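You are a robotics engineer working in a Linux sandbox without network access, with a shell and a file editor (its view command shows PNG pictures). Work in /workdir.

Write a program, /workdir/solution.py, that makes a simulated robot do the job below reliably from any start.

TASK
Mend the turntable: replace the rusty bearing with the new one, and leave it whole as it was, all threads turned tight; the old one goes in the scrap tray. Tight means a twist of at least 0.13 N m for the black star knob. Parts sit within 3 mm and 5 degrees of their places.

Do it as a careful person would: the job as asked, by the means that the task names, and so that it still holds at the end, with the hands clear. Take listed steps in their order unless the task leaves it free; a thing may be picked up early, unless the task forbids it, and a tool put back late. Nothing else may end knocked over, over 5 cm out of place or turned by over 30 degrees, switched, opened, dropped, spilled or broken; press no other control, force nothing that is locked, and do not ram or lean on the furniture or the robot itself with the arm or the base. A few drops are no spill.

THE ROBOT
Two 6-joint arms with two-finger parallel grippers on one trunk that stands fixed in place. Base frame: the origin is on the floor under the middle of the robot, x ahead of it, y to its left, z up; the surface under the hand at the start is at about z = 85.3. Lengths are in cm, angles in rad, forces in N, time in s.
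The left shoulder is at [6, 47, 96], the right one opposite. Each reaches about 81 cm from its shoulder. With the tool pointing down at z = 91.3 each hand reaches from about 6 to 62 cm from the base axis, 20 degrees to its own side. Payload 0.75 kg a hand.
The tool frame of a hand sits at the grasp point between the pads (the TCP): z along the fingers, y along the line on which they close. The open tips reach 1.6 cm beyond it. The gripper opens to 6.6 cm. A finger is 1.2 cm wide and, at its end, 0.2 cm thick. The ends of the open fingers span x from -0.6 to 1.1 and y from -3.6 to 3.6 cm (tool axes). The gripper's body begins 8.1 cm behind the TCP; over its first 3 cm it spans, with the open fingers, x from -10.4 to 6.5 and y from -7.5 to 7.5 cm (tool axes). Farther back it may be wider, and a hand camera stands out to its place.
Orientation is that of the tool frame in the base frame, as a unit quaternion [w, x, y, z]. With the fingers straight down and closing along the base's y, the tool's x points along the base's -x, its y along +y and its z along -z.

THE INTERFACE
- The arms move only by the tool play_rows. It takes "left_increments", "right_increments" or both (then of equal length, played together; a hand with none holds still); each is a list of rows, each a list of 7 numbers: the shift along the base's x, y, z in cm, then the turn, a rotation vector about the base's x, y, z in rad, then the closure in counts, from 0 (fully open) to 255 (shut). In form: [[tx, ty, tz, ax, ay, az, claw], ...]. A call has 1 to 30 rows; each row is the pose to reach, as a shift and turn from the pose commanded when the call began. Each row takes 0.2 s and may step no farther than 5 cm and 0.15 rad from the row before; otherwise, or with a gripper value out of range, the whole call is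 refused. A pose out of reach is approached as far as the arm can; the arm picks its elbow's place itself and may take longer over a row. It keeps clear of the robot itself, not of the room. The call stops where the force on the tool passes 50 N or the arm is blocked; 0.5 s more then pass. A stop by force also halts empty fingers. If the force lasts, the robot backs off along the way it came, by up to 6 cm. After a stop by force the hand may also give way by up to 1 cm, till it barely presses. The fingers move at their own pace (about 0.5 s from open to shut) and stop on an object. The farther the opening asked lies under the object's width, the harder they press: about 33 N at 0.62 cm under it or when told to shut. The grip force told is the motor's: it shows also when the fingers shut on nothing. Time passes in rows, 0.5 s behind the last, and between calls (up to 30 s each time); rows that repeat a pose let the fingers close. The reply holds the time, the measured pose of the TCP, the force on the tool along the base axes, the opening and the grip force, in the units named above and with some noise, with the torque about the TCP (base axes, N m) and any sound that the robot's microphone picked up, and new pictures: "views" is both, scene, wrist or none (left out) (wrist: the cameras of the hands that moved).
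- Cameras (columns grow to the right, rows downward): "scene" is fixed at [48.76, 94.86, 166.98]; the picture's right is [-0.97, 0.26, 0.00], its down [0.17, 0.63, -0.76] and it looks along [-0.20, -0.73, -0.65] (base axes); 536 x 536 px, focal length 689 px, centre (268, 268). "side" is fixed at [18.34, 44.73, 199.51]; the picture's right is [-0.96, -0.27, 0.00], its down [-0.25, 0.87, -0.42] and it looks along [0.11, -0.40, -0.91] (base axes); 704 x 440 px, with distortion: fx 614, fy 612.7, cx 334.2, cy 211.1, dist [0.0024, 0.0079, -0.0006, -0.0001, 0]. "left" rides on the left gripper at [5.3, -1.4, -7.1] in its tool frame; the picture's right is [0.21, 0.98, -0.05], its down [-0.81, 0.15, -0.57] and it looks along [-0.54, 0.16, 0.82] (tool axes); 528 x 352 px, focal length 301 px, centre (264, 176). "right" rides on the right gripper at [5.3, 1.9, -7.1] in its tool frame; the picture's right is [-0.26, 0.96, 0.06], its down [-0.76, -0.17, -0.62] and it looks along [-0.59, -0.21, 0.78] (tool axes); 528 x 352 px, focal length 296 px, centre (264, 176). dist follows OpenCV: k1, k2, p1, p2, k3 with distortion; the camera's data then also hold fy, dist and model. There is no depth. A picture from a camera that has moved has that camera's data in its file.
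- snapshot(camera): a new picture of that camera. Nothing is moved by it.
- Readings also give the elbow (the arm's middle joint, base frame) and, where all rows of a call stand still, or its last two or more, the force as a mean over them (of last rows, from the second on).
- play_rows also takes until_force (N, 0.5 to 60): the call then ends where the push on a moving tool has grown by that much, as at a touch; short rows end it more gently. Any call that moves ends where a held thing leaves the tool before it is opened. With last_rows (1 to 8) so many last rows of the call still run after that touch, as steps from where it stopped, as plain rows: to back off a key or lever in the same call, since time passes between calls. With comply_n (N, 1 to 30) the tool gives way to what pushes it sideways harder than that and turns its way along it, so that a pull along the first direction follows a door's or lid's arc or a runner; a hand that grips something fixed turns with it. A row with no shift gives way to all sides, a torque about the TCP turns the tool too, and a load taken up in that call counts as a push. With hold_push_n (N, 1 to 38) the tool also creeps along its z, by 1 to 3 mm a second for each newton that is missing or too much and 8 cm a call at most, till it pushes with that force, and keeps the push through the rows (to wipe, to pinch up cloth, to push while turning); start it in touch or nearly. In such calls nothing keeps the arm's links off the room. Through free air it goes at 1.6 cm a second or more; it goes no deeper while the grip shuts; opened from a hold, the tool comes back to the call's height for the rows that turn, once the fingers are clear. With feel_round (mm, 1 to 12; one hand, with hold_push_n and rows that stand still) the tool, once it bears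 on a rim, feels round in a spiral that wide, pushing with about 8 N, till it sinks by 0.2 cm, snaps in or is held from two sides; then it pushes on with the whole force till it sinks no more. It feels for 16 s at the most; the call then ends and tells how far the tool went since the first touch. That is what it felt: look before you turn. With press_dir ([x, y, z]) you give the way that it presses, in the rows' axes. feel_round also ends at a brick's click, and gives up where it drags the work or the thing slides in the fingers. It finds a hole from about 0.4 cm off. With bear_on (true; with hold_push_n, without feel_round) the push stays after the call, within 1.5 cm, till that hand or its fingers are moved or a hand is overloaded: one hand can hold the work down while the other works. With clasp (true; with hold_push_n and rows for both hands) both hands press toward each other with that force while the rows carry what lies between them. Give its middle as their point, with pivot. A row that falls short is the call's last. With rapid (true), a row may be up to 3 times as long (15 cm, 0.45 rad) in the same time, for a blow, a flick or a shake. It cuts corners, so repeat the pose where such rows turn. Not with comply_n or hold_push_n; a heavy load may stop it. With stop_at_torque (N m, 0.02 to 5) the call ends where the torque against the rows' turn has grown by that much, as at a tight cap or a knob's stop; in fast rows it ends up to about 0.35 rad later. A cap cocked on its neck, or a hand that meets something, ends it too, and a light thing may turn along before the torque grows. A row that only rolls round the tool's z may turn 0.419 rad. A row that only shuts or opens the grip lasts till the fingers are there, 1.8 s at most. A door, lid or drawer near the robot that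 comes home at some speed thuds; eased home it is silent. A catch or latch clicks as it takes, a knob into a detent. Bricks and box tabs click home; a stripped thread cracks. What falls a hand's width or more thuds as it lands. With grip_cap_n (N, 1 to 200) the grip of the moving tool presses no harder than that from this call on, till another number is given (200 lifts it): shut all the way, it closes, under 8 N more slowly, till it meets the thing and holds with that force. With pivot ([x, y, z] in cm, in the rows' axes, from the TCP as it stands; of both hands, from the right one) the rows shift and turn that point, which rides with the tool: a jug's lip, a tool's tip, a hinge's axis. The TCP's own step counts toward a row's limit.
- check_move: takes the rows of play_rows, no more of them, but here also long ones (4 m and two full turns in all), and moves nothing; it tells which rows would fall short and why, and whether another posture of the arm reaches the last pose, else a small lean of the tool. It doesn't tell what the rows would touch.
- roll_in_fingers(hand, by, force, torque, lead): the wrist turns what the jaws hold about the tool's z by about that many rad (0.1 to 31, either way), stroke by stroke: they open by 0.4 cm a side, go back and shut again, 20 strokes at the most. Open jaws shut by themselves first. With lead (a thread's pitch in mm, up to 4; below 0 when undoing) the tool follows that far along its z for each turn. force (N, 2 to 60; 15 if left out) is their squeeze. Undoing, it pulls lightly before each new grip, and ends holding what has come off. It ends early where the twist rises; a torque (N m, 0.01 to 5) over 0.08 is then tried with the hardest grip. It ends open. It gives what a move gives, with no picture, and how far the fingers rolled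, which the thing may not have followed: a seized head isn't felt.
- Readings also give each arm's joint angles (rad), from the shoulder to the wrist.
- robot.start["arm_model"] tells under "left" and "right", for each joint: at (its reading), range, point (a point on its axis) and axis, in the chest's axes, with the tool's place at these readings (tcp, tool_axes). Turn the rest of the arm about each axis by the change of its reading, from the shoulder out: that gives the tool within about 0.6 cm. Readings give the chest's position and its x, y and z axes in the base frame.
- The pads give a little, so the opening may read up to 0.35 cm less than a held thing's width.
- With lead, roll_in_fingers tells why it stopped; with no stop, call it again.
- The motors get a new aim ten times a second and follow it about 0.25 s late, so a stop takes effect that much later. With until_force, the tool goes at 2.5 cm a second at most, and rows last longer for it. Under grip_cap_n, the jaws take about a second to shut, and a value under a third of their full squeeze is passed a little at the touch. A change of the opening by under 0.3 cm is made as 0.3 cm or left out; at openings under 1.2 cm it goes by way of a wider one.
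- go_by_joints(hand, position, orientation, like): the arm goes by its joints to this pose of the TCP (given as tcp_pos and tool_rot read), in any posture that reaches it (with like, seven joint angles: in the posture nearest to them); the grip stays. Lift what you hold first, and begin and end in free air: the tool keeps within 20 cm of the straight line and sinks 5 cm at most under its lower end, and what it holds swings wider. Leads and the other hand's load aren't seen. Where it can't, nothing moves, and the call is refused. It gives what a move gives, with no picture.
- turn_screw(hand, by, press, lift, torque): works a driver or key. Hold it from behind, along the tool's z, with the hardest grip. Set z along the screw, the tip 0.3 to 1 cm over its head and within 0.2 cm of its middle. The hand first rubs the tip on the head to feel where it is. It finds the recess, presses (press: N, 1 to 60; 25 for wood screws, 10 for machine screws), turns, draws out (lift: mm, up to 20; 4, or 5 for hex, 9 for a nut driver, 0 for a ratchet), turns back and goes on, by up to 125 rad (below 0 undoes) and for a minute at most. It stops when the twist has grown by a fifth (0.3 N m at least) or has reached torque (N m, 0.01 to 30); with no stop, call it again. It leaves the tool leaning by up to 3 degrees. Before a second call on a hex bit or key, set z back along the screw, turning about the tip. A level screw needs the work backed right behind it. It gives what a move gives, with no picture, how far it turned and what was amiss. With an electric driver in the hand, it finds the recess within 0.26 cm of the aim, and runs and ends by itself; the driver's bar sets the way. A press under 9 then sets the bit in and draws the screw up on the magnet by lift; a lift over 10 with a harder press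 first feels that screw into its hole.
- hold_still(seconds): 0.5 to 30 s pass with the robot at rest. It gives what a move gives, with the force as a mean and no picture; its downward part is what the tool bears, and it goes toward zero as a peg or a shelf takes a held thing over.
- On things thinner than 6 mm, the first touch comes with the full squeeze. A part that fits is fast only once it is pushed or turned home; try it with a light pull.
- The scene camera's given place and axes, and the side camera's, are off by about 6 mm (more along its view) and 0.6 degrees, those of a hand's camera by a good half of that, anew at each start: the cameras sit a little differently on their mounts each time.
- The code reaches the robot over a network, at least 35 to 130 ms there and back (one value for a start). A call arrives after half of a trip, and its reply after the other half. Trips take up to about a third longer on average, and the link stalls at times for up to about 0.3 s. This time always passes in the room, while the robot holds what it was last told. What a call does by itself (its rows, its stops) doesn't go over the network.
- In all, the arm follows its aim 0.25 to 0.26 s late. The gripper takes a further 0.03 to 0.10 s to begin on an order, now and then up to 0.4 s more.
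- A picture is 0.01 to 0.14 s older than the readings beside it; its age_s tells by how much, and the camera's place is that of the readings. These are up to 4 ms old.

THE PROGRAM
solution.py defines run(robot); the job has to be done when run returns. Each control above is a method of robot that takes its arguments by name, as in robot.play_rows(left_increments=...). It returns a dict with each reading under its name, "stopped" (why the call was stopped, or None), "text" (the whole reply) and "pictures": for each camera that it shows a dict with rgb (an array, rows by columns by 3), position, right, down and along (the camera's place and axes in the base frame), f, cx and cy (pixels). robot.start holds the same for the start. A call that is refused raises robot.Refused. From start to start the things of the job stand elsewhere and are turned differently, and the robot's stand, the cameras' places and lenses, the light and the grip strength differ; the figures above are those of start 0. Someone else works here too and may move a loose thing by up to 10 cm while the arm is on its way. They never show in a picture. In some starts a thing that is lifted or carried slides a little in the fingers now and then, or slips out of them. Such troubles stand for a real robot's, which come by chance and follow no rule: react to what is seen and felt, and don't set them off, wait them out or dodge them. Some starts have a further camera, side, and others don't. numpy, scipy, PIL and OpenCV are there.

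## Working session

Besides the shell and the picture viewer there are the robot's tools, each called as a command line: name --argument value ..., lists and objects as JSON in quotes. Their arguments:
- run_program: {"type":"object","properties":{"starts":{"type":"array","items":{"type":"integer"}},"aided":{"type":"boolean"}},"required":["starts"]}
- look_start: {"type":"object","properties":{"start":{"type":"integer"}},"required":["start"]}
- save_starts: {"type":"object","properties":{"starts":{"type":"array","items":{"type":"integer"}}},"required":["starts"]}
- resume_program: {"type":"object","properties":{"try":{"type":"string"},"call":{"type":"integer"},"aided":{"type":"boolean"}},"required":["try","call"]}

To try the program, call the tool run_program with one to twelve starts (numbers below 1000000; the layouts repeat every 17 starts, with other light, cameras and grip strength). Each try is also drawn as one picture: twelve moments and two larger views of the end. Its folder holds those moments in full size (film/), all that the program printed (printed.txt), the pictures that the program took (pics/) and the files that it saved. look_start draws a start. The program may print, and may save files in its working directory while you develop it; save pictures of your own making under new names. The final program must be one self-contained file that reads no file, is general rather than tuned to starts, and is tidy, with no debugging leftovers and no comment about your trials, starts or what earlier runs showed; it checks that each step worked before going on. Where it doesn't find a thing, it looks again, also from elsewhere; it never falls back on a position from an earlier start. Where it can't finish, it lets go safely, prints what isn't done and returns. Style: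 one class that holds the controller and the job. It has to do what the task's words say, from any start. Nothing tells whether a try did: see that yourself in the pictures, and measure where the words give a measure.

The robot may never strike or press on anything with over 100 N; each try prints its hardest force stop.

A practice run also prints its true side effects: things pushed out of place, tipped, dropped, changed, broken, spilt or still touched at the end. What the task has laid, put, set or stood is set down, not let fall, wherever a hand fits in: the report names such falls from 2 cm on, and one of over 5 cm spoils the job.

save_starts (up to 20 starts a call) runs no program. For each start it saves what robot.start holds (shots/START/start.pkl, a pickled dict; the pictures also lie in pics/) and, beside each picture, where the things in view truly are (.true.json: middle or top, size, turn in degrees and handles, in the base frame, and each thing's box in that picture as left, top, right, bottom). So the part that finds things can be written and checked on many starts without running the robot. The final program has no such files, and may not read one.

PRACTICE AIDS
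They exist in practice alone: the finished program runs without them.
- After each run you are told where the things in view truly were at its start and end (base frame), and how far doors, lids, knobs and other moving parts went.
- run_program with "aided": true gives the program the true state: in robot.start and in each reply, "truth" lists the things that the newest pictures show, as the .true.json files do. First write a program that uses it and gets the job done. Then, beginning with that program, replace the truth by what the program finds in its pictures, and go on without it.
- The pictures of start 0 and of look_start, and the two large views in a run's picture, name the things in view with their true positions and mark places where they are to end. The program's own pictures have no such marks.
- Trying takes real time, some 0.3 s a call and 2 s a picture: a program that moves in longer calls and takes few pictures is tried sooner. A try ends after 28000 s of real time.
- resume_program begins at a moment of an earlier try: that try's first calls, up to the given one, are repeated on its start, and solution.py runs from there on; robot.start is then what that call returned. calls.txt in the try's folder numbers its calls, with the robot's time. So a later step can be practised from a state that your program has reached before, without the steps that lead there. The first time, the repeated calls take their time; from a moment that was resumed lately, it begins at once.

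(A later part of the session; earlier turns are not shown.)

```bash
cd /workdir && cat src/h_search.py src/i_watch.py src/k_hold.py
```

```text
    # ------------------------------------------------------------ searching the bench

    def clear_pixels(self, view):
        """Where a view's rays reach the bench steeply, past the robot and the known parts."""
        if view.clear is None:
            rows, columns = view.rgb.shape[:2]
            pixels = np.stack(np.meshgrid(np.arange(1.5, columns, 4), np.arange(1.5, rows, 4)), -1)
            flat = (pixels.reshape(-1, 2) - view.centre) / view.focal
            rays, eye = unit(np.c_[flat, np.ones(len(flat))]) @ view.pose[:3, :3].T, view.pose[:3, 3]
            points = eye + rays * (self.place("bench") - eye)[2] / np.minimum(rays[:, 2:], -0.1)
            hidden = (rays[:, 2] > -0.35) | self.behind_parts(view, points, self.known)
            for hull in self.robot_hulls(view.camera):
                hidden |= behind_hull(hull, points, eye, 0.2)
            clear = (~hidden).reshape(pixels.shape[:2]).astype(np.float32)
            view.clear = cv2.resize(clear, (columns, rows))
        return view.clear

    def likely_places(self, names, views):
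        """The three places on the bench where a part, or a stack of parts, fits the views best."""
        scores, weights = np.zeros(GRID.shape[:2]), np.full(GRID.shape[:2], 0.5)
        side = int(5 / CELL)
        for view in views:
            clear, coloured = self.clear_pixels(view), colour_mask(view, SHAPES[names[0]].colour)
            in_view = on_bench(view, clear * coloured, self.place("bench")[2])
            blur = 3.0 if view.camera in HANDS or len(names) > 1 else 1.0
            for row, column in np.ndindex(len(GRID) // side, len(GRID[0]) // side):
                tile = np.s_[row * side:(row + 1) * side, column * side:(column + 1) * side]
                if not in_view[max(row - 1, 0) * side:(row + 2) * side,
                               max(column - 1, 0) * side:(column + 2) * side].any():
                    continue
                cells = GRID[tile].reshape(-1, 1, 3)
                self.frames[names[0]].local[:2, 3] = cells.mean((0, 1))[:2]
                outline = self.outline(view, names, alone=True)
                some = np.s_[::len(outline.points) // 80 + 1]
                pixels = project(view, outline.points[some] + cells - cells.mean(0))
                seen = sample(clear, pixels)
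                match = (edge_match(view, pixels, outline.normals[some], blur) * seen).mean(1)
                own = pixels[:, outline.owners[some] == 0]
                tint = sample(coloured, 0.8 * own + 0.2 * own.mean(1, keepdims=True)).mean(1)
                scores[tile] += (match * np.minimum(tint / 0.35, 1)).reshape(side, side)
                weights[tile] += seen.mean(1).reshape(side, side)
        scores, places = scores / weights, []
        for _ in range(3):
            best = np.unravel_index(scores.argmax(), scores.shape)
            if scores[best] > 0.08:
                places.append(GRID[best])
            scores[norm(GRID - GRID[best], axis=2) < 3] = 0
        return places

    def spot_tray(self, views):
        """Lay the tray's rectangle on what the views show red. Returns how well it fits (0..1)."""
        height = self.place("bench")[2] + 0.7 * TRAY.height
        red, seen = 0, 0
        for view in views:
            clear = self.clear_pixels(view) * (3 if view.camera in HANDS else 1)
            red = red + on_bench(view, clear * colour_mask(view, "red"), height)
            seen = seen + on_bench(view, clear, height)
        evidence = (2 * red - seen) / np.maximum(seen, 1)
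        patch, best = GRID[:81, :81] - GRID[40, 40], 0.0
        for angle in np.radians(np.arange(0, 180, 4)):
            outside = outside_tray(pose(rotation=turn(UP * angle)), patch)
            inside, border = outside < 0, np.abs(outside - 1.25) < 0.75
            score = cv2.filter2D(evidence, -1, inside / inside.sum() - border / border.sum()) / 2
            if score.max() > best:
                cell = np.unravel_index(score.argmax(), score.shape)
                best, tray = score.max(), pose(GRID[cell], turn(UP * angle))
        if best > 0.3:
            self.tray = tray
        return best

    def map_bare_bench(self, view):
        """Note the plain stretches that a view shows joined to what is known to be bench."""
        height = self.place("bench")[2]
        tones = on_bench(view, cv2.GaussianBlur(view.tones, (0, 0), 0.8), height)
        tones = cv2.medianBlur(tones, 5)
        slopes = [cv2.Sobel(tones, -1, *order) / 8 for order in ((1, 0), (0, 1))]
        edges = norm(np.dstack([slope - cv2.blur(slope, (7, 7)) for slope in slopes]), axis=2)
        usable = self.clear_pixels(view) * (1 - colour_mask(view, "dark"))
        plain = (edges < 1.8) & (on_bench(view, usable, height) > 0.99)
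        _, patches = cv2.connectedComponents((room_in(plain) > 1.2).astype(np.uint8))
        votes = np.bincount(patches[self.free | (self.off_axis(GRID) < 12)], minlength=2)
        bare = np.isin(patches, np.flatnonzero(votes[1:] > 60) + 1).astype(np.uint8)
        self.free |= plain & (cv2.dilate(bare, np.ones((11, 11))) > 0)

    def free_spot(self, name, hands):
        """A place with room for a part and the fingers, which all these hands reach well."""
        radius = self.radius_of(name)
        room = np.minimum(room_in(self.free & ~self.taken) + 0.7, outside_tray(self.tray, GRID))
        for other in set(self.riding_on("bench")) - {name}:
            distance = norm((GRID - self.place(other))[..., :2], axis=2)
            room = np.minimum(room, distance - max(self.radius_of(other), 3.7))
        overhang = self.place("base")[0] - self.radius_of("base") - (GRID[..., 0] - radius)
        cost = (5 * np.maximum(max(radius + 1.5, 5.2) - room, 0) + 0.1 * self.off_axis(GRID)
                + np.maximum(overhang, 0))
        for hand in hands:
            shoulder = self.arms[hand].points[1]
            distance = norm((GRID - shoulder)[..., :2], axis=2)
            gap = self.arm_gap(hand, GRID)
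            cost += 0.3 * np.maximum(np.abs(distance - 48) - 6, 0) + np.maximum(18 - gap, 0)
            cost[(distance > REACH - 1 - WRIST[2] * np.sin(SHAPES[name].lean)) | (gap < 10)] = np.inf
        cost[room < radius + 0.8] = np.inf
        if np.isinf(cost.min()):
            raise Trouble("there is no room for the " + name)
        return GRID[np.unravel_index(cost.argmin(), cost.shape)] + self.place("bench")

    # ------------------------------------------------------------ keeping track

    def stack_on(self, name):
        """A part and the round parts that it bears."""
        return [name] + [other for other in SHAPES if self.bearer(other) == name and other != "knob"]

    def find_knob_spin(self, view):
        frame, step = self.frames["knob"], pose(rotation=turn(UP * 2 * np.pi / STAR.lobes / 12))
        trials = []
        for _ in range(12):
            frame.local = frame.local @ step
            outline = self.outline(view, ["knob"], alone=True)
            trials.append((edge_match(view, outline.pixels[None], outline.normals, 3.0).mean(),
                           frame.local))
        frame.local = max(trials, key=lambda trial: trial[0])[1]

    def track(self, view, names):
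        """Fit things where they should be, or else a little farther off."""
        share = self.fit(view, names, 0.6)
        if share == 0:
            before = self.covariance.copy()
            self.doubt(names[0], 3.5 * np.array(SHIFTS[self.bearer(names[0])]))
            share = self.fit(view, names, 0.5)
            if not share:
                self.covariance = before
        return share

    def see(self, name, cameras):
        """Measure a part anew, and the turntable with it if that is where the part is."""
        bearer, shares, base_shares = self.bearer(name), [], []
        self.doubt(name, SHIFTS[bearer])
        self.doubt("base", [0.1, 0.1, 0, 0, 0, 0])
        for camera in cameras:
            view = self.look(camera)
            if self.off_axis(self.place(name)) < 5:
                others = [other for other in self.stack_on("base") if other != name]
                base_shares.append(self.track(view, others))
            shares.append(self.track(view, [name]))
        if 0 in base_shares and not any(base_shares):
            self.known.remove("base")
            raise Trouble("the turntable is not where it was")
        if not any(shares):
            if bearer not in HANDS:
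                self.known.remove(name)
            raise Trouble("the %s is not where it was" % name)

    def lookouts(self, hand, near):
        """Points along the bench for a hand to look at, nearest first."""
        shoulder = self.arms[hand].points[1] * [1, 1, 0] + self.place("bench")
        points = shoulder + [[36, side * np.sign(shoulder[1]), 0] for side in (10, -10, -30, -48)]
        return sorted(points, key=lambda point: norm(point - near))

    def confirm(self, hand, names, place, views):
        """Take a close look at a place where a part seems to be."""
        self.put_frame(names[0], "bench", pose(place), [1.2, 1.2, 0, 0, 0, 0.05])
        self.known += names
        found = False
        try:
            for view in views:
                self.fit(view, names, 0.6)
            self.hover(hand, self.place(names[0]), *((17, 25, 0) if "base" in names else (5, 11, 0.1)))
            view = self.look(hand)
            if "knob" in names:
                self.fit(view, names, 0.3)
                self.find_knob_spin(view)
                self.doubt("knob", SHIFTS["bench"])
            found = self.fit(view, names, 0.55)
        finally:
            if not found:
                del self.known[-len(names):]
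        return found

    def find(self, name, hand):
        """Search the bench for a part: from where the hand is, then from elsewhere."""
        names, shoulder = self.stack_on(name), self.arms[hand].points[1]
        self.known = [other for other in self.known if other not in names]
        for point in [None] + self.lookouts(hand, self.tip(hand)):
            if point is not None:
                self.hover(hand, point, 17, 25, 0)
            views = [self.look(camera) for camera in self.fixed_cameras + [hand]]
            places = [place for place in self.likely_places(names, views)
                      if 22 < norm((place - shoulder)[:2]) < 68]
            if any(self.confirm(hand, names, place, views[:-1]) for place in places[:2]):
                return
        raise Trouble("the %s is nowhere to be seen" % name)

    def find_tray(self):
        """Find the tray in the fixed cameras or from the right hand, and look at it closely."""
        for point in [None] + self.lookouts("right", self.place("base")):
            if point is not None:
                self.hover("right", point, 17, 25, 0)
            if self.spot_tray([self.look(camera) for camera in self.fixed_cameras + ["right"]]) > 0.3:
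                self.hover("right", self.tray[:3, 3] + self.place("bench"), 7, 14, 0.1)
                view = self.look("right")
                if self.spot_tray([view]) > 0.55:
                    return self.map_bare_bench(view)
        raise Trouble("the scrap tray is nowhere to be seen")

    # ------------------------------------------------------------ handling parts

    def carry_pose(self, hand, name, place, bearing):
        """The tool's pose that holds a part upright with its foot at a place."""
        tool, part = self.where(hand), self.where(name)
        rotation = turn(unit(np.cross(part[:3, 2], UP)) * tilt(part)) @ tool[:3, :3]
        rotation = turn(UP * (bearing + np.pi / 2 - heading(rotation[:, 1]))) @ rotation
        return pose(place - rotation @ (inv(tool) @ part)[:3, 3], rotation)

    def grip_pose(self, name, bearing, lean):
        return tool_pose(self.place(name) + UP * SHAPES[name].grip * self.scale, bearing, lean)

    def close_on(self, hand, name):
        """Shut the fingers and check that the part is between them."""
        arm, shape = self.arms[hand], SHAPES[name]
        self.set_fingers(hand, 0)
        if abs(arm.width + 0.15 - shape.width * self.scale) > 0.35:
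            self.set_fingers(hand, OPEN_WIDTH)
            raise Trouble("the fingers did not get hold of the " + name)
        self.hand_frame_to(name, hand, [0.1, 0.1, 0.1, 0.01, 0.03, 0.01])
        arm.load = shape.weight * self.scale ** 3

    def release(self, hand, name, parent, place, width=OPEN_WIDTH):
        """Open the fingers on a part that now rests at a place of the bench or the base."""
        spin = turn(UP * heading(self.where(name)[:3, 0]))
        self.put_frame(name, parent, pose(place, spin), SHIFTS[parent])
        self.arms[hand].load = 0.0
        self.set_fingers(hand, width)

    def rise(self, hand, height):
        self.move(hand, shifted(self.where(hand), height * UP), step=0.8)

    def grasp_on_spindle(self, name):
        bearing = self.bearing_from("left", self.place("base"))
        lean = self.lean_for("left", self.on_axis(HIGH_WAY), bearing, SHAPES[name].lean)
        self.travel("left", shifted(self.grip_pose(name, bearing, lean), 3 * UP))
        self.see(name, HANDS)
        self.settle("left", self.grip_pose(name, bearing, lean), 0.06)
        self.close_on("left", name)

    def slide(self, name, goal, firmness=0.0):
        """Move the held part along the spindle, wringing it to and fro where it sticks.

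        On the way down it is home once it goes no farther under a push of firmness (N).
        """
        arm, weight = self.arms["left"], SHAPES[name].weight * self.scale ** 3
        bearing = self.bearing_from("left", self.place("base"))
        way = 1 if goal > SPINDLE_END else -1
        effort, stride, stalls = 0.0, 0.6, 0
        for count in range(80):
            start, sticking = self.height_of(name), effort > 2.5
            length = min(stride, max(way * (goal - start), 0) + 0.4)
            stations = [(0.25, WRING), (0.75, -WRING), (1, 0)] if sticking else [(1, 0)]
            arm.load = weight + way * effort
            self.move("left", *(self.carry_pose("left", name, self.on_axis(start + way * share * length),
                                                bearing + angle) for share, angle in stations),
                      step=0.6, touching=True)
            height = self.height_of(name)
            gain = way * (height - start)
            stalls = stalls + 1 if gain < 0.06 else 0
            if height > goal if way > 0 else stalls and height < goal + 0.3 and effort >= firmness:
                arm.load = weight
                return
            most = np.interp(height, [11, 11.7], [MOST_PULL, MOST_PULL / 2]) * self.scale ** 3
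            effort = np.clip(effort + 5 * min(length - gain, 0.6), 0, most if way > 0 else MOST_PUSH)
            stride = min(2 * stride, 1.8) if length - gain < 0.3 and effort < 2.5 else 0.7
            if sticking and count % 2:
                self.see(name, HANDS)
            if stalls > 8:
                break
        arm.load = weight
        raise Trouble("the %s is stuck on the spindle" % name)

    def pick_up(self, hand, name, lean):
        """Take a part from the bench."""
        bearing = self.bearing_from(hand, self.place(name))
        lean = self.lean_for(hand, self.place(name) + 3 * UP, bearing, lean)
        self.hover(hand, self.place(name), 3, 8, min(lean, 0.4))
        self.see(name, [hand])
        if name == "knob":
            bearing = self.knob_bearing(bearing)
        self.move(hand, shifted(self.grip_pose(name, bearing, lean), 2.8 * UP))
        self.see(name, [hand])
        self.settle(hand, self.grip_pose(name, bearing, lean), 0.1)
        self.close_on(hand, name)
        self.rise(hand, 1.5)

    def set_down(self, hand, name, spot, bearing, width=OPEN_WIDTH):
        """Lower the held part onto a spot till it is borne, and let go."""
        self.travel(hand, self.carry_pose(hand, name, spot + 4 * UP, bearing))
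        self.see(name, [hand])
        self.move(hand, self.carry_pose(hand, name, spot + 0.7 * UP, bearing), step=0.8)
        if self.place(name)[2] < spot[2] + 1.1:
            self.move(hand, self.carry_pose(hand, name, spot - 0.7 * UP, bearing), step=0.35,
                      touching=True)
        if abs(self.place(name)[2] - spot[2]) > 0.45:
            self.taken |= norm((GRID - spot)[..., :2], axis=2) < self.radius_of(name) + 2
            raise Trouble("the %s did not come down on a level place" % name)
        place = np.r_[self.place(name)[:2], spot[2]] - self.place("bench")
        self.move(hand, self.where(hand), touching=True)
        self.release(hand, name, "bench", place, width)
        self.rise(hand, 3.5)

    def park(self, hand, name, takers):
        spot = self.free_spot(name, takers)
        self.set_down(hand, name, spot, self.bearing_from(hand, spot))

    def hold_over_spindle(self, name, bearing):
        """Bring the held part's hole just over the spindle's end."""
        self.travel("left", self.carry_pose("left", name, self.on_axis(SPINDLE_END + 1.5), bearing))
        self.see(name, HANDS)
        for _ in range(4):
            over = self.on_axis(SPINDLE_END + 0.4)
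            self.settle("left", self.carry_pose("left", name, over, bearing), 0.05)
            self.see(name, HANDS)
            if self.off_axis(self.place(name)) < 0.09 and tilt(self.where(name)) < 0.02:
                break

    def put_on_spindle(self, name):
        bearing = self.bearing_from("left", self.place("base"))
        self.hold_over_spindle(name, bearing)
        inside = self.on_axis(SPINDLE_END - 0.9)
        self.move("left", self.carry_pose("left", name, inside, bearing), step=0.3, touching=True)
        if self.height_of(name) > SPINDLE_END - 0.4:
            raise Trouble("the %s did not go onto the spindle" % name)
```

```bash
cd /workdir && cat src/m_knob.py src/p_job.py src/z_run.py; cat dev/dbg.py dev/mvlog.py; cat build.py sm.py dev/sub.py dev/lib.py
```

```text
    # ------------------------------------------------------------ the knob

    def stroke_ends(self):
        """The hand's bearings at the clockwise and the other end of a stroke, and its lean."""
        middle = self.bearing_from("left", self.place("base"))
        lean = self.lean_for("left", self.on_axis(16), middle + STROKE, SHAPES["knob"].lean)
        return middle - STROKE, middle + STROKE, lean

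    def knob_bearing(self, wanted):
        """The bearing nearest to the wanted one at which each finger meets two lobes."""
        spin = heading(self.where("knob")[:3, 0])
        return wanted + wrapped(spin - wanted, 2 * np.pi / STAR.lobes)

    def grasp_knob(self, wanted, lean):
        target = self.grip_pose("knob", self.knob_bearing(wanted), lean)
        self.move("left", target, swing=0.13)
        if norm(self.tip("left") - carry(target, TIP)) > 0.17:
            self.settle("left", target, 0.1)
        self.close_on("left", "knob")

    def turn_knob(self, bearing, **options):
        """Turn the held knob along its thread till the hand has this bearing."""
        angle = wrapped(bearing - self.bearing_of("left"))
        foot = self.on_axis(self.height_of("knob") + PITCH * angle / (2 * np.pi))
        return self.move("left", self.carry_pose("left", "knob", foot, bearing), touching=True,
                         **options)

    def knob_is_loose(self):
        """Try the held knob with a light pull."""
        seated, height = self.where("left"), self.height_of("knob")
        self.move("left", shifted(seated, 0.5 * UP), touching=True)
        if self.height_of("knob") > height + 0.25:
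            return True
        self.move("left", seated, touching=True)
        return False

    def go_to_knob(self, bearing, lean):
        self.travel("left", shifted(self.grip_pose("knob", self.knob_bearing(bearing), lean), 3 * UP))
        self.see("knob", HANDS)

    def unscrew_knob(self):
        """Turn the knob off its thread, stroke by stroke, and end holding it."""
        first, last, lean = self.stroke_ends()
        self.go_to_knob(first + 0.5, lean)
        for stroke in range(MOST_STROKES):
            height = self.height_of("knob") + PITCH / 3
            self.grasp_knob(first if stroke else first + 0.5, lean)
            self.turn_knob(last, swing=0.13 if stroke else 0.07)
            if height > THREAD_START - 0.25 and self.knob_is_loose():
                return
            self.release("left", "knob", "base", height * UP, KNOB_OPENING)
            if stroke % 3 == 0:
                self.see("knob", ["left"])
        raise Trouble("the knob does not come off")

    def start_knob(self):
        """Set the held knob on the spindle's end and turn it till its thread holds."""
        last, first, _ = self.stroke_ends()
        self.hold_over_spindle("knob", first)
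        inside = self.on_axis(THREAD_START - 0.3)
        self.move("left", self.carry_pose("left", "knob", inside, first), step=0.3, touching=True)
        self.arms["left"].load = -2.0
        self.turn_knob(last)
        self.arms["left"].load = 0.0
        if self.knob_is_loose():
            raise Trouble("the knob's thread has not caught")
        self.release("left", "knob", "base", self.height_of("knob") * UP, KNOB_OPENING)

    def tightening_stroke(self, last):
        """Turn the held knob clockwise toward a bearing. Returns whether it has come tight."""
        arm = self.arms["left"]
        near_home = self.height_of("knob") < SHAPES["knob"].seat + 0.13
        swing, torque = (0.045, 0.25) if near_home else (0.13, 0.6)
        for _ in range(6):
            stopped = self.turn_knob(last, swing=swing, stop_at_torque=torque)
            if not stopped and arm.twist < TIGHT / 2:
                break
            for _ in range(3):
                self.turn_knob(self.bearing_of("left") - 0.065)
                if arm.twist > TIGHT:
                    return True
            if wrapped(self.bearing_of("left") - last) < 0.1:
                break
        return False

    def tighten_knob(self):
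        last, first, lean = self.stroke_ends()
        for stroke in range(MOST_STROKES):
            if stroke % 3 == 0:
                self.see("knob", ["left"])
            height = self.height_of("knob") - PITCH / 3
            self.grasp_knob(first - 0.3, lean)
            tight = self.tightening_stroke(last)
            self.release("left", "knob", "base", height * UP, KNOB_OPENING)
            if tight:
                return self.rise("left", 3.5)
        raise Trouble("the knob does not come tight")

    # ------------------------------------------------------------ the job

    def watch_spindle(self):
        """Have the right hand's camera look at the spindle from the side."""
        if abs(self.off_axis(self.tip("right")) - 18) > 2.5 or self.arms["right"].busy:
            self.hover("right", self.place("base"), 18, 13, 0.7)
            self.arms["right"].busy = False

    def calibrate(self, name):
        """Look at the turntable from several sides, which also measures the arms' errors."""
        for hand, *station in [("right", 22, 20, 0.3), ("right", 18, 13, 0.7),
                               ("left", 11, 19, 0, -0.7), ("left", 12, 12, 0.5), ("left", 7, 20, 0.1)]:
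            self.hover(hand, self.place(name), *station)
            view = self.look(hand)
            self.fit(view, [hand])
            if not self.track(view, self.stack_on(name)):
                self.known.remove(name)
                raise Trouble("the turntable is not where it seemed to be")
            self.map_bare_bench(view)
        self.find_knob_spin(view)
        self.fit(view, ["knob"])

    def survey(self, name):
        """Find the tray and the bare stretches of the bench."""
        self.find_tray()
        for point in self.lookouts("left", self.place(name))[:2]:
            self.hover("left", point, 14, 24, 0)
            self.map_bare_bench(self.look("left"))
        for camera in self.fixed_cameras:
            self.map_bare_bench(self.look(camera))

    def take_off(self, name, takers=("left",)):
        """Take a part off the spindle and set it on the bench."""
        if self.bearer(name) == "base":
            self.watch_spindle()
            if name == "knob":
                self.unscrew_knob()
            else:
                self.grasp_on_spindle(name)
        if self.bearer(name) == "left":
            if self.on_spindle(name):
                self.slide(name, SPINDLE_END + 0.3)
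            if "right" in takers:
                self.rest("right")
            self.park("left", name, takers)

    def scrap(self, name):
        """Pass a part to the right hand by way of the bench, and set it into the tray."""
        self.take_off(name, HANDS)
        self.rest("left")
        self.arms["right"].busy = True
        if self.bearer(name) == "bench":
            self.pick_up("right", name, 0.25)
        self.find_tray()
        spot = self.tray[:3, 3] + self.place("bench") + TRAY.floor * UP
        radial = self.bearing_from("right", spot)
        bearing = radial + wrapped(heading(self.tray[:3, 1]) - radial, np.pi)
        self.set_down("right", name, spot, bearing, self.arms["right"].width + 1.0)
        self.find_tray()
        self.see(name, ["right"])
        if outside_tray(self.tray, self.place(name)) > -2:
            raise Trouble("the %s is not in the tray" % name)

    def put_on(self, name):
        """Put a part on the spindle and bring it down to its seat."""
        shape, again = SHAPES[name], self.bearer(name) == "base"
        self.watch_spindle()
        if again:
            self.grasp_on_spindle(name)
        elif self.bearer(name) == "bench":
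            bearing = self.bearing_from("left", self.place("base"))
            self.pick_up("left", name, self.lean_for("left", self.on_axis(HIGH_WAY), bearing, shape.lean))
        if not self.on_spindle(name):
            self.put_on_spindle(name)
        self.slide(name, shape.seat, firmness=12.0 * again)
        self.move("left", self.where("left"), touching=True)
        self.release("left", name, "base", (shape.seat + 0.05) * UP)
        self.rise("left", 3.0)
        self.check_seat(name)

    def screw_on(self, name):
        self.watch_spindle()
        _, first, lean = self.stroke_ends()
        if self.bearer(name) == "base":
            self.go_to_knob(first - 0.3, lean)
        else:
            if self.bearer(name) == "bench":
                self.pick_up("left", name, lean)
            self.start_knob()
        self.tighten_knob()
        self.check_seat(name)

    def check_seat(self, name):
        self.see(name, HANDS)
        if self.height_of(name) > SHAPES[name].seat + 0.13:
            raise Trouble("the %s is not down on its seat" % name)

    def attempt(self, step, name):
        """Do a step; after a trouble, take it up again from how things then are."""
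        for tries_left in reversed(range(6)):
            try:
                for hand, arm in self.arms.items():
                    if arm.claw and not self.riding_on(hand):
                        arm.load = 0.0
                        self.set_fingers(hand, OPEN_WIDTH)
                for part in ("base", name):
                    if part not in self.known:
                        self.find(part, "left")
                return step(name)
            except Trouble as trouble:
                if not tries_left:
                    raise
                print("Trying again, as %s." % trouble)

    def clear_hands(self):
        """Set down whatever is still held and take both hands away."""
        for hand in HANDS:
            try:
                for name in self.riding_on(hand):
                    if not self.on_spindle(name):
                        self.park(hand, name, [hand])
                        continue
                    if name != "knob":
                        self.slide(name, SHAPES[name].seat)
                    self.release(hand, name, "base", self.height_of(name) * UP)
                self.rest(hand)
            except Trouble as trouble:
                print("The %s hand could not be taken clear, as %s." % (hand, trouble))

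    def run(self):
        for hand in HANDS:
            self.fit(make_view(hand, self.robot.start["pictures"][hand]), [hand])
        steps = ([(self.calibrate, "base", "measure the turntable's %s"),
                  (self.survey, "new bearing", "find the tray and the %s")]
                 + [(self.take_off, name, "take off the %s") for name in STACK[:0:-1]]
                 + [(self.scrap, STACK[0], "put the %s in the scrap tray")]
                 + [(self.put_on, name, "put on the %s") for name in ["new bearing"] + STACK[1:-1]]
                 + [(self.screw_on, "knob", "screw the %s tight")])
        try:
            while steps:
                self.attempt(*steps[0][:2])
                steps.pop(0)
            print("The turntable is mended and the rusty bearing is in the scrap tray.")
        except Trouble as trouble:
            print("Stopped, as %s. Not done: %s."
                  % (trouble, "; ".join(words % name for _, name, words in steps)))
        self.clear_hands()


def run(robot):
    TurntableRepair(robot).run()
import pickle as _pk, os as _os, traceback as _tb
np.set_printoptions(precision=2,suppress=True,linewidth=200)
_TN={'base':'turntable base','rusty bearing':'rusty bearing','new bearing':'new bearing','copper ring':'copper earth ring','disc':'aluminium turntable disc','cone':'centring cone','collar':'brass collar','knob':'black star knob','tray':'scrap tray'}
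_LOGF=open('dbg.txt','w')
def log(*a): print(*[round(float(x),3) if isinstance(x,(float,np.floating)) else x for x in a],file=_LOGF,flush=True)
class _Rob:
    def __init__(s,r,n=0): s._r=r;s.start=r.start;s.Refused=r.Refused;s.n=n;s.T={};s.last=r.start;s.note(r.start);s.calls=[]
    def note(s,o):
        t=o.get('truth')
        if t:
            for x in (t['things'] if isinstance(t,dict) else t): s.T[x['name']]=dict(x,n=s.n)
    def __getattr__(s,name):
        def f(**k):
            o=getattr(s._r,name)(**k);s.n+=1;s.note(o)
            if 'clock' in o: s.last=o
            s.calls.append((s.n,name,k,{a:b for a,b in o.items() if a!='pictures'}))
            ex=[l for l in o['text'].splitlines() if not l.startswith(('left_','right_','chest','clock','taken','stops so','left joints','right joints'))]
            if o.get('stopped') or ex: log('  !!',s.n,name,o.get('stopped'),ex)
            return o
        return f
class Dbg(TurntableRepair):
    def __init__(s,robot):
        super().__init__(_Rob(robot));_os.makedirs('o',exist_ok=True);s.nfit=0;s.fits=[]
    def tr(s,name):
        t=s.robot.T.get(_TN[name])
        return t and Record(p=np.r_[t['centre'][:2],t['foot_top_z'][0]],c=np.array(t['centre']),yaw=t['yaw'],tilt=t['tilt'],age=s.robot.n-t['n'])
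    def save(s,tag):
        _pk.dump((s.robot.n,{k:v for k,v in s.__dict__.items() if k not in('robot','fits')}),open('ck_%d.pkl'%s.robot.n,'wb'));log('== CK',s.robot.n,tag,'t',s.robot.last['clock'])
    @classmethod
    def load(c,robot,f):
        s=c.__new__(c);n,d=_pk.load(open(f,'rb'));s.__dict__.update(d);s.robot=_Rob(robot,n);_os.makedirs('o',exist_ok=True);s.fits=[];return s
    def fit(s,view,names,*a,**k):
        b=s.place(names[-1]).copy();pre=_pk.dumps({k:v for k,v in s.__dict__.items() if k in('state','covariance','frames','arms','known')})
        r=super().fit(view,names,*a,**k);s.nfit+=1;n=names[-1];t=n in _TN and s.tr(n)
        log(' fit',s.nfit,'@%d'%s.robot.n,view.camera,'+'.join(x[:6] for x in names) if len(names)<3 else 'stack',r,s.place(n),'d',s.place(n)-b,'tilt %.1f'%np.degrees(tilt(s.where(n))),*(['T',t.p,t.tilt,'age %d'%t.age] if t else []))
        im=cv2.resize(view.rgb[...,::-1],None,fx=2,fy=2,interpolation=cv2.INTER_CUBIC)
        for u in s.outline(view,names).pixels: cv2.circle(im,tuple(np.round((u*2+.5)*8).astype(int).tolist()),9,(0,255,0) if r else (0,0,255),-1,cv2.LINE_AA,3)
        cv2.imwrite('o/%03d.jpg'%s.nfit,im)
        post=_pk.dumps({k:v for k,v in s.__dict__.items() if k in('state','frames','arms','known')})
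        s.fits.append((s.nfit,names,r,pre,post,{k:v for k,v in view.__dict__.items() if k in('camera','rgb','pose','focal','centre','distortion')}))
        return r
    def attempt(s,step,name):
        key=step.__name__+' '+name;s.done=getattr(s,'done',[])
        if key in s.done: return
        s.save(key)
        if STOP and key==STOP: raise SystemError('stop')
        super().attempt(step,name);s.done.append(key)
    def map_bare_bench(s,v):
        super().map_bare_bench(v);s.nfit+=1
        s.fits.append((s.nfit,['map'],0,*[_pk.dumps({k:x for k,x in s.__dict__.items() if k in('state','frames','arms','known','tray')})]*2,{k:x for k,x in v.__dict__.items() if k in('camera','rgb','pose','focal','centre','distortion')}))
    def spot_tray(s,V):
        r=super().spot_tray(V);t=s.tr('tray');log(' tray',r,s.tray is not None and (s.tray[:2,3],round(np.degrees(heading(s.tray[:3,0])))),t and (t.p,t.yaw));return r
    def free_spot(s,n,h):
        p=super().free_spot(n,h);log(' spot',n,p);return p
    def finish(s):
        _pk.dump(s.robot.calls,open('calls.pkl','wb'));_pk.dump(s.fits,open('fits.pkl','wb'))
CK=None;STOP=None
_print=print
def print(*a,**k):
    _print(*a,**k)
    if 'file' not in k: _print('PRINT',*a,file=_LOGF,flush=True)
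def job(s): s.run()
def run(robot):
    s=Dbg.load(robot,'/workdir/runs/'+CK+'.pkl') if CK else Dbg(robot)
    try: job(s)
    except SystemError: pass
    except Exception: print(_tb.format_exc()[-700:])
    s.finish()
_mv=Dbg.move
def mv(s,hand,*t,**k):
    r=_mv(s,hand,*t,**k);H=s.riding_on(hand);az=s.bearing_from(hand,s.tip(hand));B=np.array([level(az),level(az+np.pi/2),UP]);e=B@(s.tip(hand)-carry(t[-1],TIP))
    if k.get('touching') and H:
        n=H[0];a,b=s.tr(n),s.tr('base')
        log('T%d'%s.robot.n,n[:6],'z %.2f'%s.height_of(n),'L %.1f'%s.arms[hand].load,len(t),e,np.round(B[:2]@s.where(n)[:3,2]*1e3),*([a.p[2],a.tilt,b.p,b.yaw] if a and b else []),*(['tw %.2f lag %.3f w %.2f'%(s.arms[hand].twist,difference(t[-1],s.where(hand))[5],s.arms[hand].width),a and a.yaw] if n=='knob' else []))
    elif norm(e)>.7: log('OFF%d'%s.robot.n,hand,e,s.arms[hand].angles)
    return r
Dbg.move=mv
import glob,sys
s=''.join(open(f).read() for f in sorted(glob.glob('/workdir/src/*.py')))
for f in sys.argv[1:]: s+='\n\n'+open(f).read()
open('/workdir/solution.py','w').write(s);compile(s,'solution.py','exec');print(len(s.splitlines()),'lines')
import sys,glob,re
# short summary of runs: sm.py 017
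for d in sorted(glob.glob('/workdir/runs/%s*'%sys.argv[1])):
    try: L=open(d+'/dbg.txt').read().splitlines()
    except Exception: print(d[14:],open(d+'/printed.txt').read()[:600]);continue
    print('##',d[14:],' '.join('%s:%s'%(l.split()[2],l.split()[4][:4]) for l in L if l.startswith('== CK')))
    bad=[l.split()[1]+':'+l.split()[3][0]+':'+l.split()[4] for l in L if re.match(r' fit \d+ @\d+ \w+ [a-z+ ]+ 0 ',l)]
    if bad: print('  failed fits',len(bad),' '.join(bad[:14]))
    for l in [l for l in L if l.startswith(('PRINT','OFF')) or l.startswith('  !!') and 'torque' not in l][:int(sys.argv[2]) if len(sys.argv)>2 else 8]: print('  ',l[:150])
    p=open(d+'/printed.txt').read()
    if 'Traceback' in p and 'SystemError: stop' not in p: print(p[-500:])
def sub(f,a,b):
    f='/workdir/'+f;s=open(f).read();assert s.count(a)==1,(f,a,s.count(a));open(f,'w').write(s.replace(a,b))
def redef(f,name,new):
    import re
    f='/workdir/'+f;s=open(f).read();m=re.search(r'^( *)def %s\(.*?(?=^\1(def |# ----|@|class )|^ {0,3}\S|\Z)'%name,s,re.S|re.M)
    old=m.group(0);tail=old[len(old.rstrip('\n')):]
    open(f,'w').write(s.replace(old,new.strip('\n')+tail if new else ''))
import sys,pickle,glob,os,copy,time
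exec(''.join(open(f).read() for f in sorted(glob.glob('/workdir/src/*.py'))))
np.set_printoptions(precision=2,suppress=True,linewidth=220)
def ck(f):
    s=TurntableRepair.__new__(TurntableRepair);s.__dict__.update(pickle.load(open(f,'rb'))[1]);return s
def fits(d,which=3):
    out={}
    for f in pickle.load(open(d+'/fits.pkl','rb')):
        s=TurntableRepair.__new__(TurntableRepair);s.__dict__.update(pickle.loads(f[which]));s.random=np.random.default_rng(0)
        v=Record(**f[5],grain={},clear=None);v.tones=cv2.GaussianBlur(16*np.sqrt(v.rgb.astype(np.float32)+8),(0,0),.7)
        out[f[0]]=(s,v,f[1],f[2])
    return out
def escore(s,v,names,sig=1.0):
    o=s.outline(v,names)
    if len(o.points)<5: return 0
    off,st=find_edges(v,o,4)
    return (np.exp(-off**2/2/sig**2)*np.minimum(st/8,1)).max(1).mean()
def over(s,v,names,k=3,size=None,c=None):
    im=cv2.resize((255*(v.rgb/255.)**.7).astype(np.uint8)[...,::-1],None,fx=k,fy=k,interpolation=cv2.INTER_CUBIC)
    P=s.outline(v,names).pixels
    for u in P: cv2.circle(im,tuple(np.round(((u+.5)*k-.5)*8).astype(int).tolist()),9,(0,255,0),-1,cv2.LINE_AA,3)
    if size:
        c=(P.mean(0) if c is None else c)*k;im=cv2.getRectSubPix(im,(size,size),(float(c[0]),float(c[1])))
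    return im
def mont(ims,cols,f='/workdir/v/a.png'):
    ims=list(ims);h=max(i.shape[0] for i in ims);w=max(i.shape[1] for i in ims)
    ims=[np.pad(i,((0,h-i.shape[0]),(0,w-i.shape[1]),(0,0))) for i in ims];ims+=[ims[0]*0]*(-len(ims)%cols)
    cv2.imwrite(f,np.vstack([np.hstack(ims[i:i+cols]) for i in range(0,len(ims),cols)]))
```

```bash
cd /workdir; python3 sm.py 018 6; ls runs | tail -8; cat tail.py
```

```text
## 018_start1 0:base 15:new 31:knob 129:coll 149:cone 167:disc 190:copp 213:rust
  failed fits 3 22:s:new 68:l:rusty 119:r:rusty
   OFF71 left [ 0.07 -0.    0.83] [ 0.7   0.46  1.1   0.2   1.46 -1.15]
   PRINT Trying again, as something is in the way of the fingers.
   OFF297 right [-0.12  0.3  -0.84] [ 0.73 -0.17  1.61 -0.05  1.66 -0.01]
   PRINT Trying again, as the scrap tray is nowhere to be seen.
   PRINT Trying again, as the scrap tray is nowhere to be seen.
   PRINT Trying again, as the scrap tray is nowhere to be seen.
## 018_start13 0:base 15:new 31:knob 148:coll 168:cone 189:disc 216:copp 238:rust
  failed fits 12 61:l:disc 62:l:disc 63:l:disc 64:l:disc 65:l:disc 79:r:rusty 84:r:rusty 93:r:rusty 106:r:rusty 109:l:rusty 112:r:rusty 113:r:rusty
   OFF33 left [-0.17  0.06  0.91] [ 0.61  0.39  1.06  0.15  1.39 -0.32]
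   OFF153 left [-0.06  0.03 -0.7 ] [ 0.64  0.34  1.43  0.04  0.99 -0.  ]
   OFF154 left [-0.04 -0.03 -0.79] [ 0.64  0.33  1.43  0.05  0.98 -0.01]
   PRINT Trying again, as the disc is not where it was.
   PRINT Trying again, as the disc is not where it was.
     !! 272 play_rows None ["left hand out of reach, approached as far as the arm can: row 4 (row 4: the arm can't take that pose from this posture; shor
## 018_start4 0:base 15:new 31:knob 148:coll 165:cone 182:disc 203:copp 223:rust
  failed fits 2 63:l:disc 105:r:rusty
   OFF291 right [ 0.08  0.2  -0.76] [ 0.69 -0.18  1.6   0.02  1.72 -0.01]
   PRINT Trying again, as the scrap tray is nowhere to be seen.
   PRINT Trying again, as the scrap tray is nowhere to be seen.
   PRINT Trying again, as the scrap tray is nowhere to be seen.
   PRINT Trying again, as the scrap tray is nowhere to be seen.
   PRINT Trying again, as the scrap tray is nowhere to be seen.
## 018_start6 0:base 15:new 31:knob 98:coll 115:cone 134:disc 157:copp 186:rust
  failed fits 3 77:r:copper 85:l:rusty 120:r:rusty
   OFF33 left [-0.04  0.13  0.74] [ 0.71  0.44  1.03  0.24  1.59 -1.  ]
   PRINT Trying again, as the scrap tray is nowhere to be seen.
   PRINT Trying again, as the scrap tray is nowhere to be seen.
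   PRINT Trying again, as the scrap tray is nowhere to be seen.
   PRINT Trying again, as the scrap tray is nowhere to be seen.
   PRINT Trying again, as the scrap tray is nowhere to be seen.
015_start0
016_start0
017_start1
017_start4
018_start1
018_start13
018_start4
018_start6cat: tail.py: No such file or directory
```

View /workdir/start0/pics/000_scene.png

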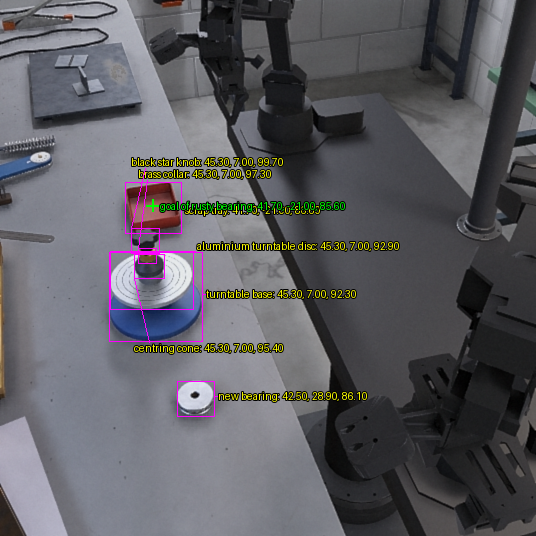

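```bash
cd /workdir && grep -E "^T[0-9]+ rusty" runs/018_start1/dbg.txt | cut -c1-130 | head -34; echo; grep -E "^T[0-9]+ rusty" runs/018_start6/dbg.txt | cut -c1-130 | head -34
```

```text
T224 rusty  z 3.04 L 1.1 1 [ 0.01 -0.01 -0.53] [ 6. -1.] 87.9 0 [42.4 11.2 85. ] -86.0
T225 rusty  z 3.27 L 4.0 3 [-0.15 -0.02 -0.45] [11.  4.] 88.0 0 [42.3 11.3 85. ] -86.0
T228 rusty  z 3.52 L 6.4 3 [-0.06 -0.1  -0.33] [-5.  7.] 88.3 2 [42.2 11.2 85. ] -83.0
T229 rusty  z 3.90 L 8.2 3 [-0.08 -0.1  -0.3 ] [-1. 10.] 88.7 1 [42.1 11.3 85. ] -85.0
T232 rusty  z 4.35 L 9.7 3 [ 0.03 -0.05 -0.27] [-1.  2.] 89.1 1 [42.1 11.3 85. ] -85.0
T233 rusty  z 4.76 L 10.2 3 [ 0.03 -0.14 -0.27] [-5.  6.] 89.4 1 [42.  11.2 85. ] -79.0
T236 rusty  z 5.15 L 10.2 3 [ 0.02 -0.2  -0.29] [-5.  8.] 89.8 1 [41.9 11.  85. ] -77.0
T237 rusty  z 5.62 L 10.2 3 [ 0.04 -0.21 -0.22] [-6.  2.] 90.3 1 [41.9 11.  85. ] -77.0
T240 rusty  z 6.05 L 10.2 3 [ 0.07 -0.32 -0.26] [-4.  5.] 90.7 1 [41.7 10.8 85. ] -76.0
T241 rusty  z 6.45 L 10.2 3 [ 0.01 -0.24 -0.28] [-6.  1.] 91.1 1 [41.8 10.9 85. ] -72.0
T244 rusty  z 6.91 L 10.2 3 [ 0.12 -0.24 -0.25] [-6.  2.] 91.5 1 [41.7 10.7 85. ] -69.0
T245 rusty  z 7.41 L 10.2 3 [ 0.04 -0.3  -0.19] [-5.  2.] 91.9 1 [41.6 10.7 85. ] -71.0
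T248 rusty  z 7.83 L 10.2 3 [-0.   -0.29 -0.25] [-3.  4.] 92.4 1 [41.4 10.5 85. ] -70.0
T249 rusty  z 8.29 L 10.2 3 [ 0.03 -0.23 -0.23] [-9.  4.] 92.8 1 [41.5 10.6 85. ] -68.0
T252 rusty  z 8.72 L 10.2 3 [ 0.1  -0.19 -0.26] [-5.  3.] 93.2 1 [41.4 10.4 85. ] -66.0
T253 rusty  z 9.17 L 10.2 3 [ 0.03 -0.21 -0.24] [-4.  2.] 93.6 1 [41.4 10.5 85. ] -63.0
T256 rusty  z 9.60 L 10.2 3 [ 0.05 -0.23 -0.26] [-7.  2.] 94.0 1 [41.3 10.3 85. ] -60.0
T257 rusty  z 10.03 L 10.2 3 [ 0.03 -0.29 -0.25] [-5.  4.] 94.4 1 [41.2 10.3 85. ] -53.0
T260 rusty  z 10.45 L 10.2 3 [ 0.13 -0.27 -0.26] [-2.  1.] 94.8 1 [41.1 10.  85. ] -53.0
T261 rusty  z 10.90 L 10.2 3 [ 0.04 -0.31 -0.24] [-3. -0.] 95.2 0 [41.  10.1 85. ] -51.0
T264 rusty  z 11.32 L 10.2 3 [ 0.08 -0.33 -0.25] [-6. -1.] 95.6 1 [40.8  9.9 85. ] -44.0
T265 rusty  z 13.43 L 8.1 3 [ 0.32 -0.    1.32] [-36.  -1.] 97.5 3 [41. 10. 85.] -43.0
T268 rusty  z 14.25 L 1.1 1 [-0.04  0.02  0.14] [-4.  0.] 98.4 2 [41. 10. 85.] -43.0
T273 rusty  z -0.27 L 1.1 1 [-0.05 -0.17  0.45] [-2. -1.] 85.0 2 [41. 10. 85.] -43.0
T274 rusty  z -0.27 L 1.1 1 [-0.   -0.01  0.  ] [-2. -1.] 85.0 2 [41. 10. 85.] -43.0
T469 rusty  z 0.09 L 1.1 1 [0.35 0.01 0.79] [-12.   3.] 85.0 0 [41. 10. 85.] -43.0
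T470 rusty  z 0.09 L 1.1 1 [-0. -0. -0.] [-13.   4.] 85.0 0 [41. 10. 85.] -43.0

T192 rusty  z 3.05 L 1.4 1 [-0.07  0.02 -0.6 ] [12. -0.] 87.7 1 [40.6 10.3 84.7] -91.0
T193 rusty  z 3.42 L 4.4 3 [-0.06 -0.01 -0.33] [-0.  2.] 88.0 0 [40.5 10.3 84.7] -91.0
T196 rusty  z 3.82 L 6.0 3 [-0.06  0.02 -0.2 ] [0. 1.] 88.5 2 [40.5 10.4 84.7] -91.0
T197 rusty  z 4.44 L 7.0 3 [-0.06  0.02 -0.08] [-1. -1.] 89.1 2 [40.5 10.4 84.7] -91.0
T200 rusty  z 5.10 L 7.4 3 [ 0.    0.03 -0.06] [-8.  4.] 89.7 2 [40.5 10.4 84.7] -91.0
T201 rusty  z 5.81 L 7.7 3 [0.   0.01 0.02] [-8.  6.] 90.4 2 [40.5 10.4 84.7] -91.0
T204 rusty  z 6.57 L 7.6 3 [-0.    0.02 -0.02] [-7.  2.] 91.2 1 [40.4 10.4 84.7] -91.0
T205 rusty  z 7.24 L 7.7 3 [-0.01  0.03 -0.02] [-7.  3.] 91.9 1 [40.4 10.4 84.7] -91.0
T208 rusty  z 7.97 L 7.8 3 [ 0.01  0.05 -0.01] [-8.  4.] 92.6 1 [40.4 10.4 84.7] -91.0
T209 rusty  z 8.74 L 7.9 3 [0.02 0.06 0.06] [-7.  6.] 93.3 1 [40.4 10.4 84.7] -91.0
T212 rusty  z 9.45 L 7.6 3 [-0.01  0.03  0.01] [-6.  0.] 94.0 1 [40.4 10.4 84.7] -91.0
T213 rusty  z 10.12 L 7.5 3 [-0.05  0.04 -0.03] [-5.  6.] 94.7 1 [40.4 10.4 84.7] -91.0
T216 rusty  z 10.85 L 7.7 3 [0.01 0.04 0.03] [-9.  3.] 95.4 1 [40.3 10.4 84.7] -91.0
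T217 rusty  z 11.58 L 7.5 3 [-0.    0.06  0.03] [-6.  2.] 96.2 1 [40.3 10.4 84.7] -91.0
T220 rusty  z 13.11 L 7.4 3 [ 0.3  -0.01  0.85] [-28.   3.] 97.6 2 [40.4 10.4 84.7] -91.0
T221 rusty  z 14.24 L 3.1 1 [ 0.07 -0.05  0.14] [-10.  -0.] 98.8 1 [40.4 10.4 84.7] -91.0
T226 rusty  z 0.10 L 1.4 1 [0.34 0.13 0.8 ] [-16.  -2.] 84.6 2 [40.4 10.4 84.7] -91.0
T227 rusty  z 0.11 L 1.4 1 [ 0.01 -0.    0.01] [-17.  -7.] 84.6 2 [40.4 10.4 84.7] -91.0
T424 rusty  z 0.08 L 1.4 1 [ 0.28 -0.1   0.78] [-11.   5.] 84.7 1 [40.4 10.4 84.7] -91.0
T425 rusty  z 0.08 L 1.4 1 [-0.07  0.03 -0.  ] [-6.  7.] 84.7 1 [40.4 10.4 84.7] -91.0
```

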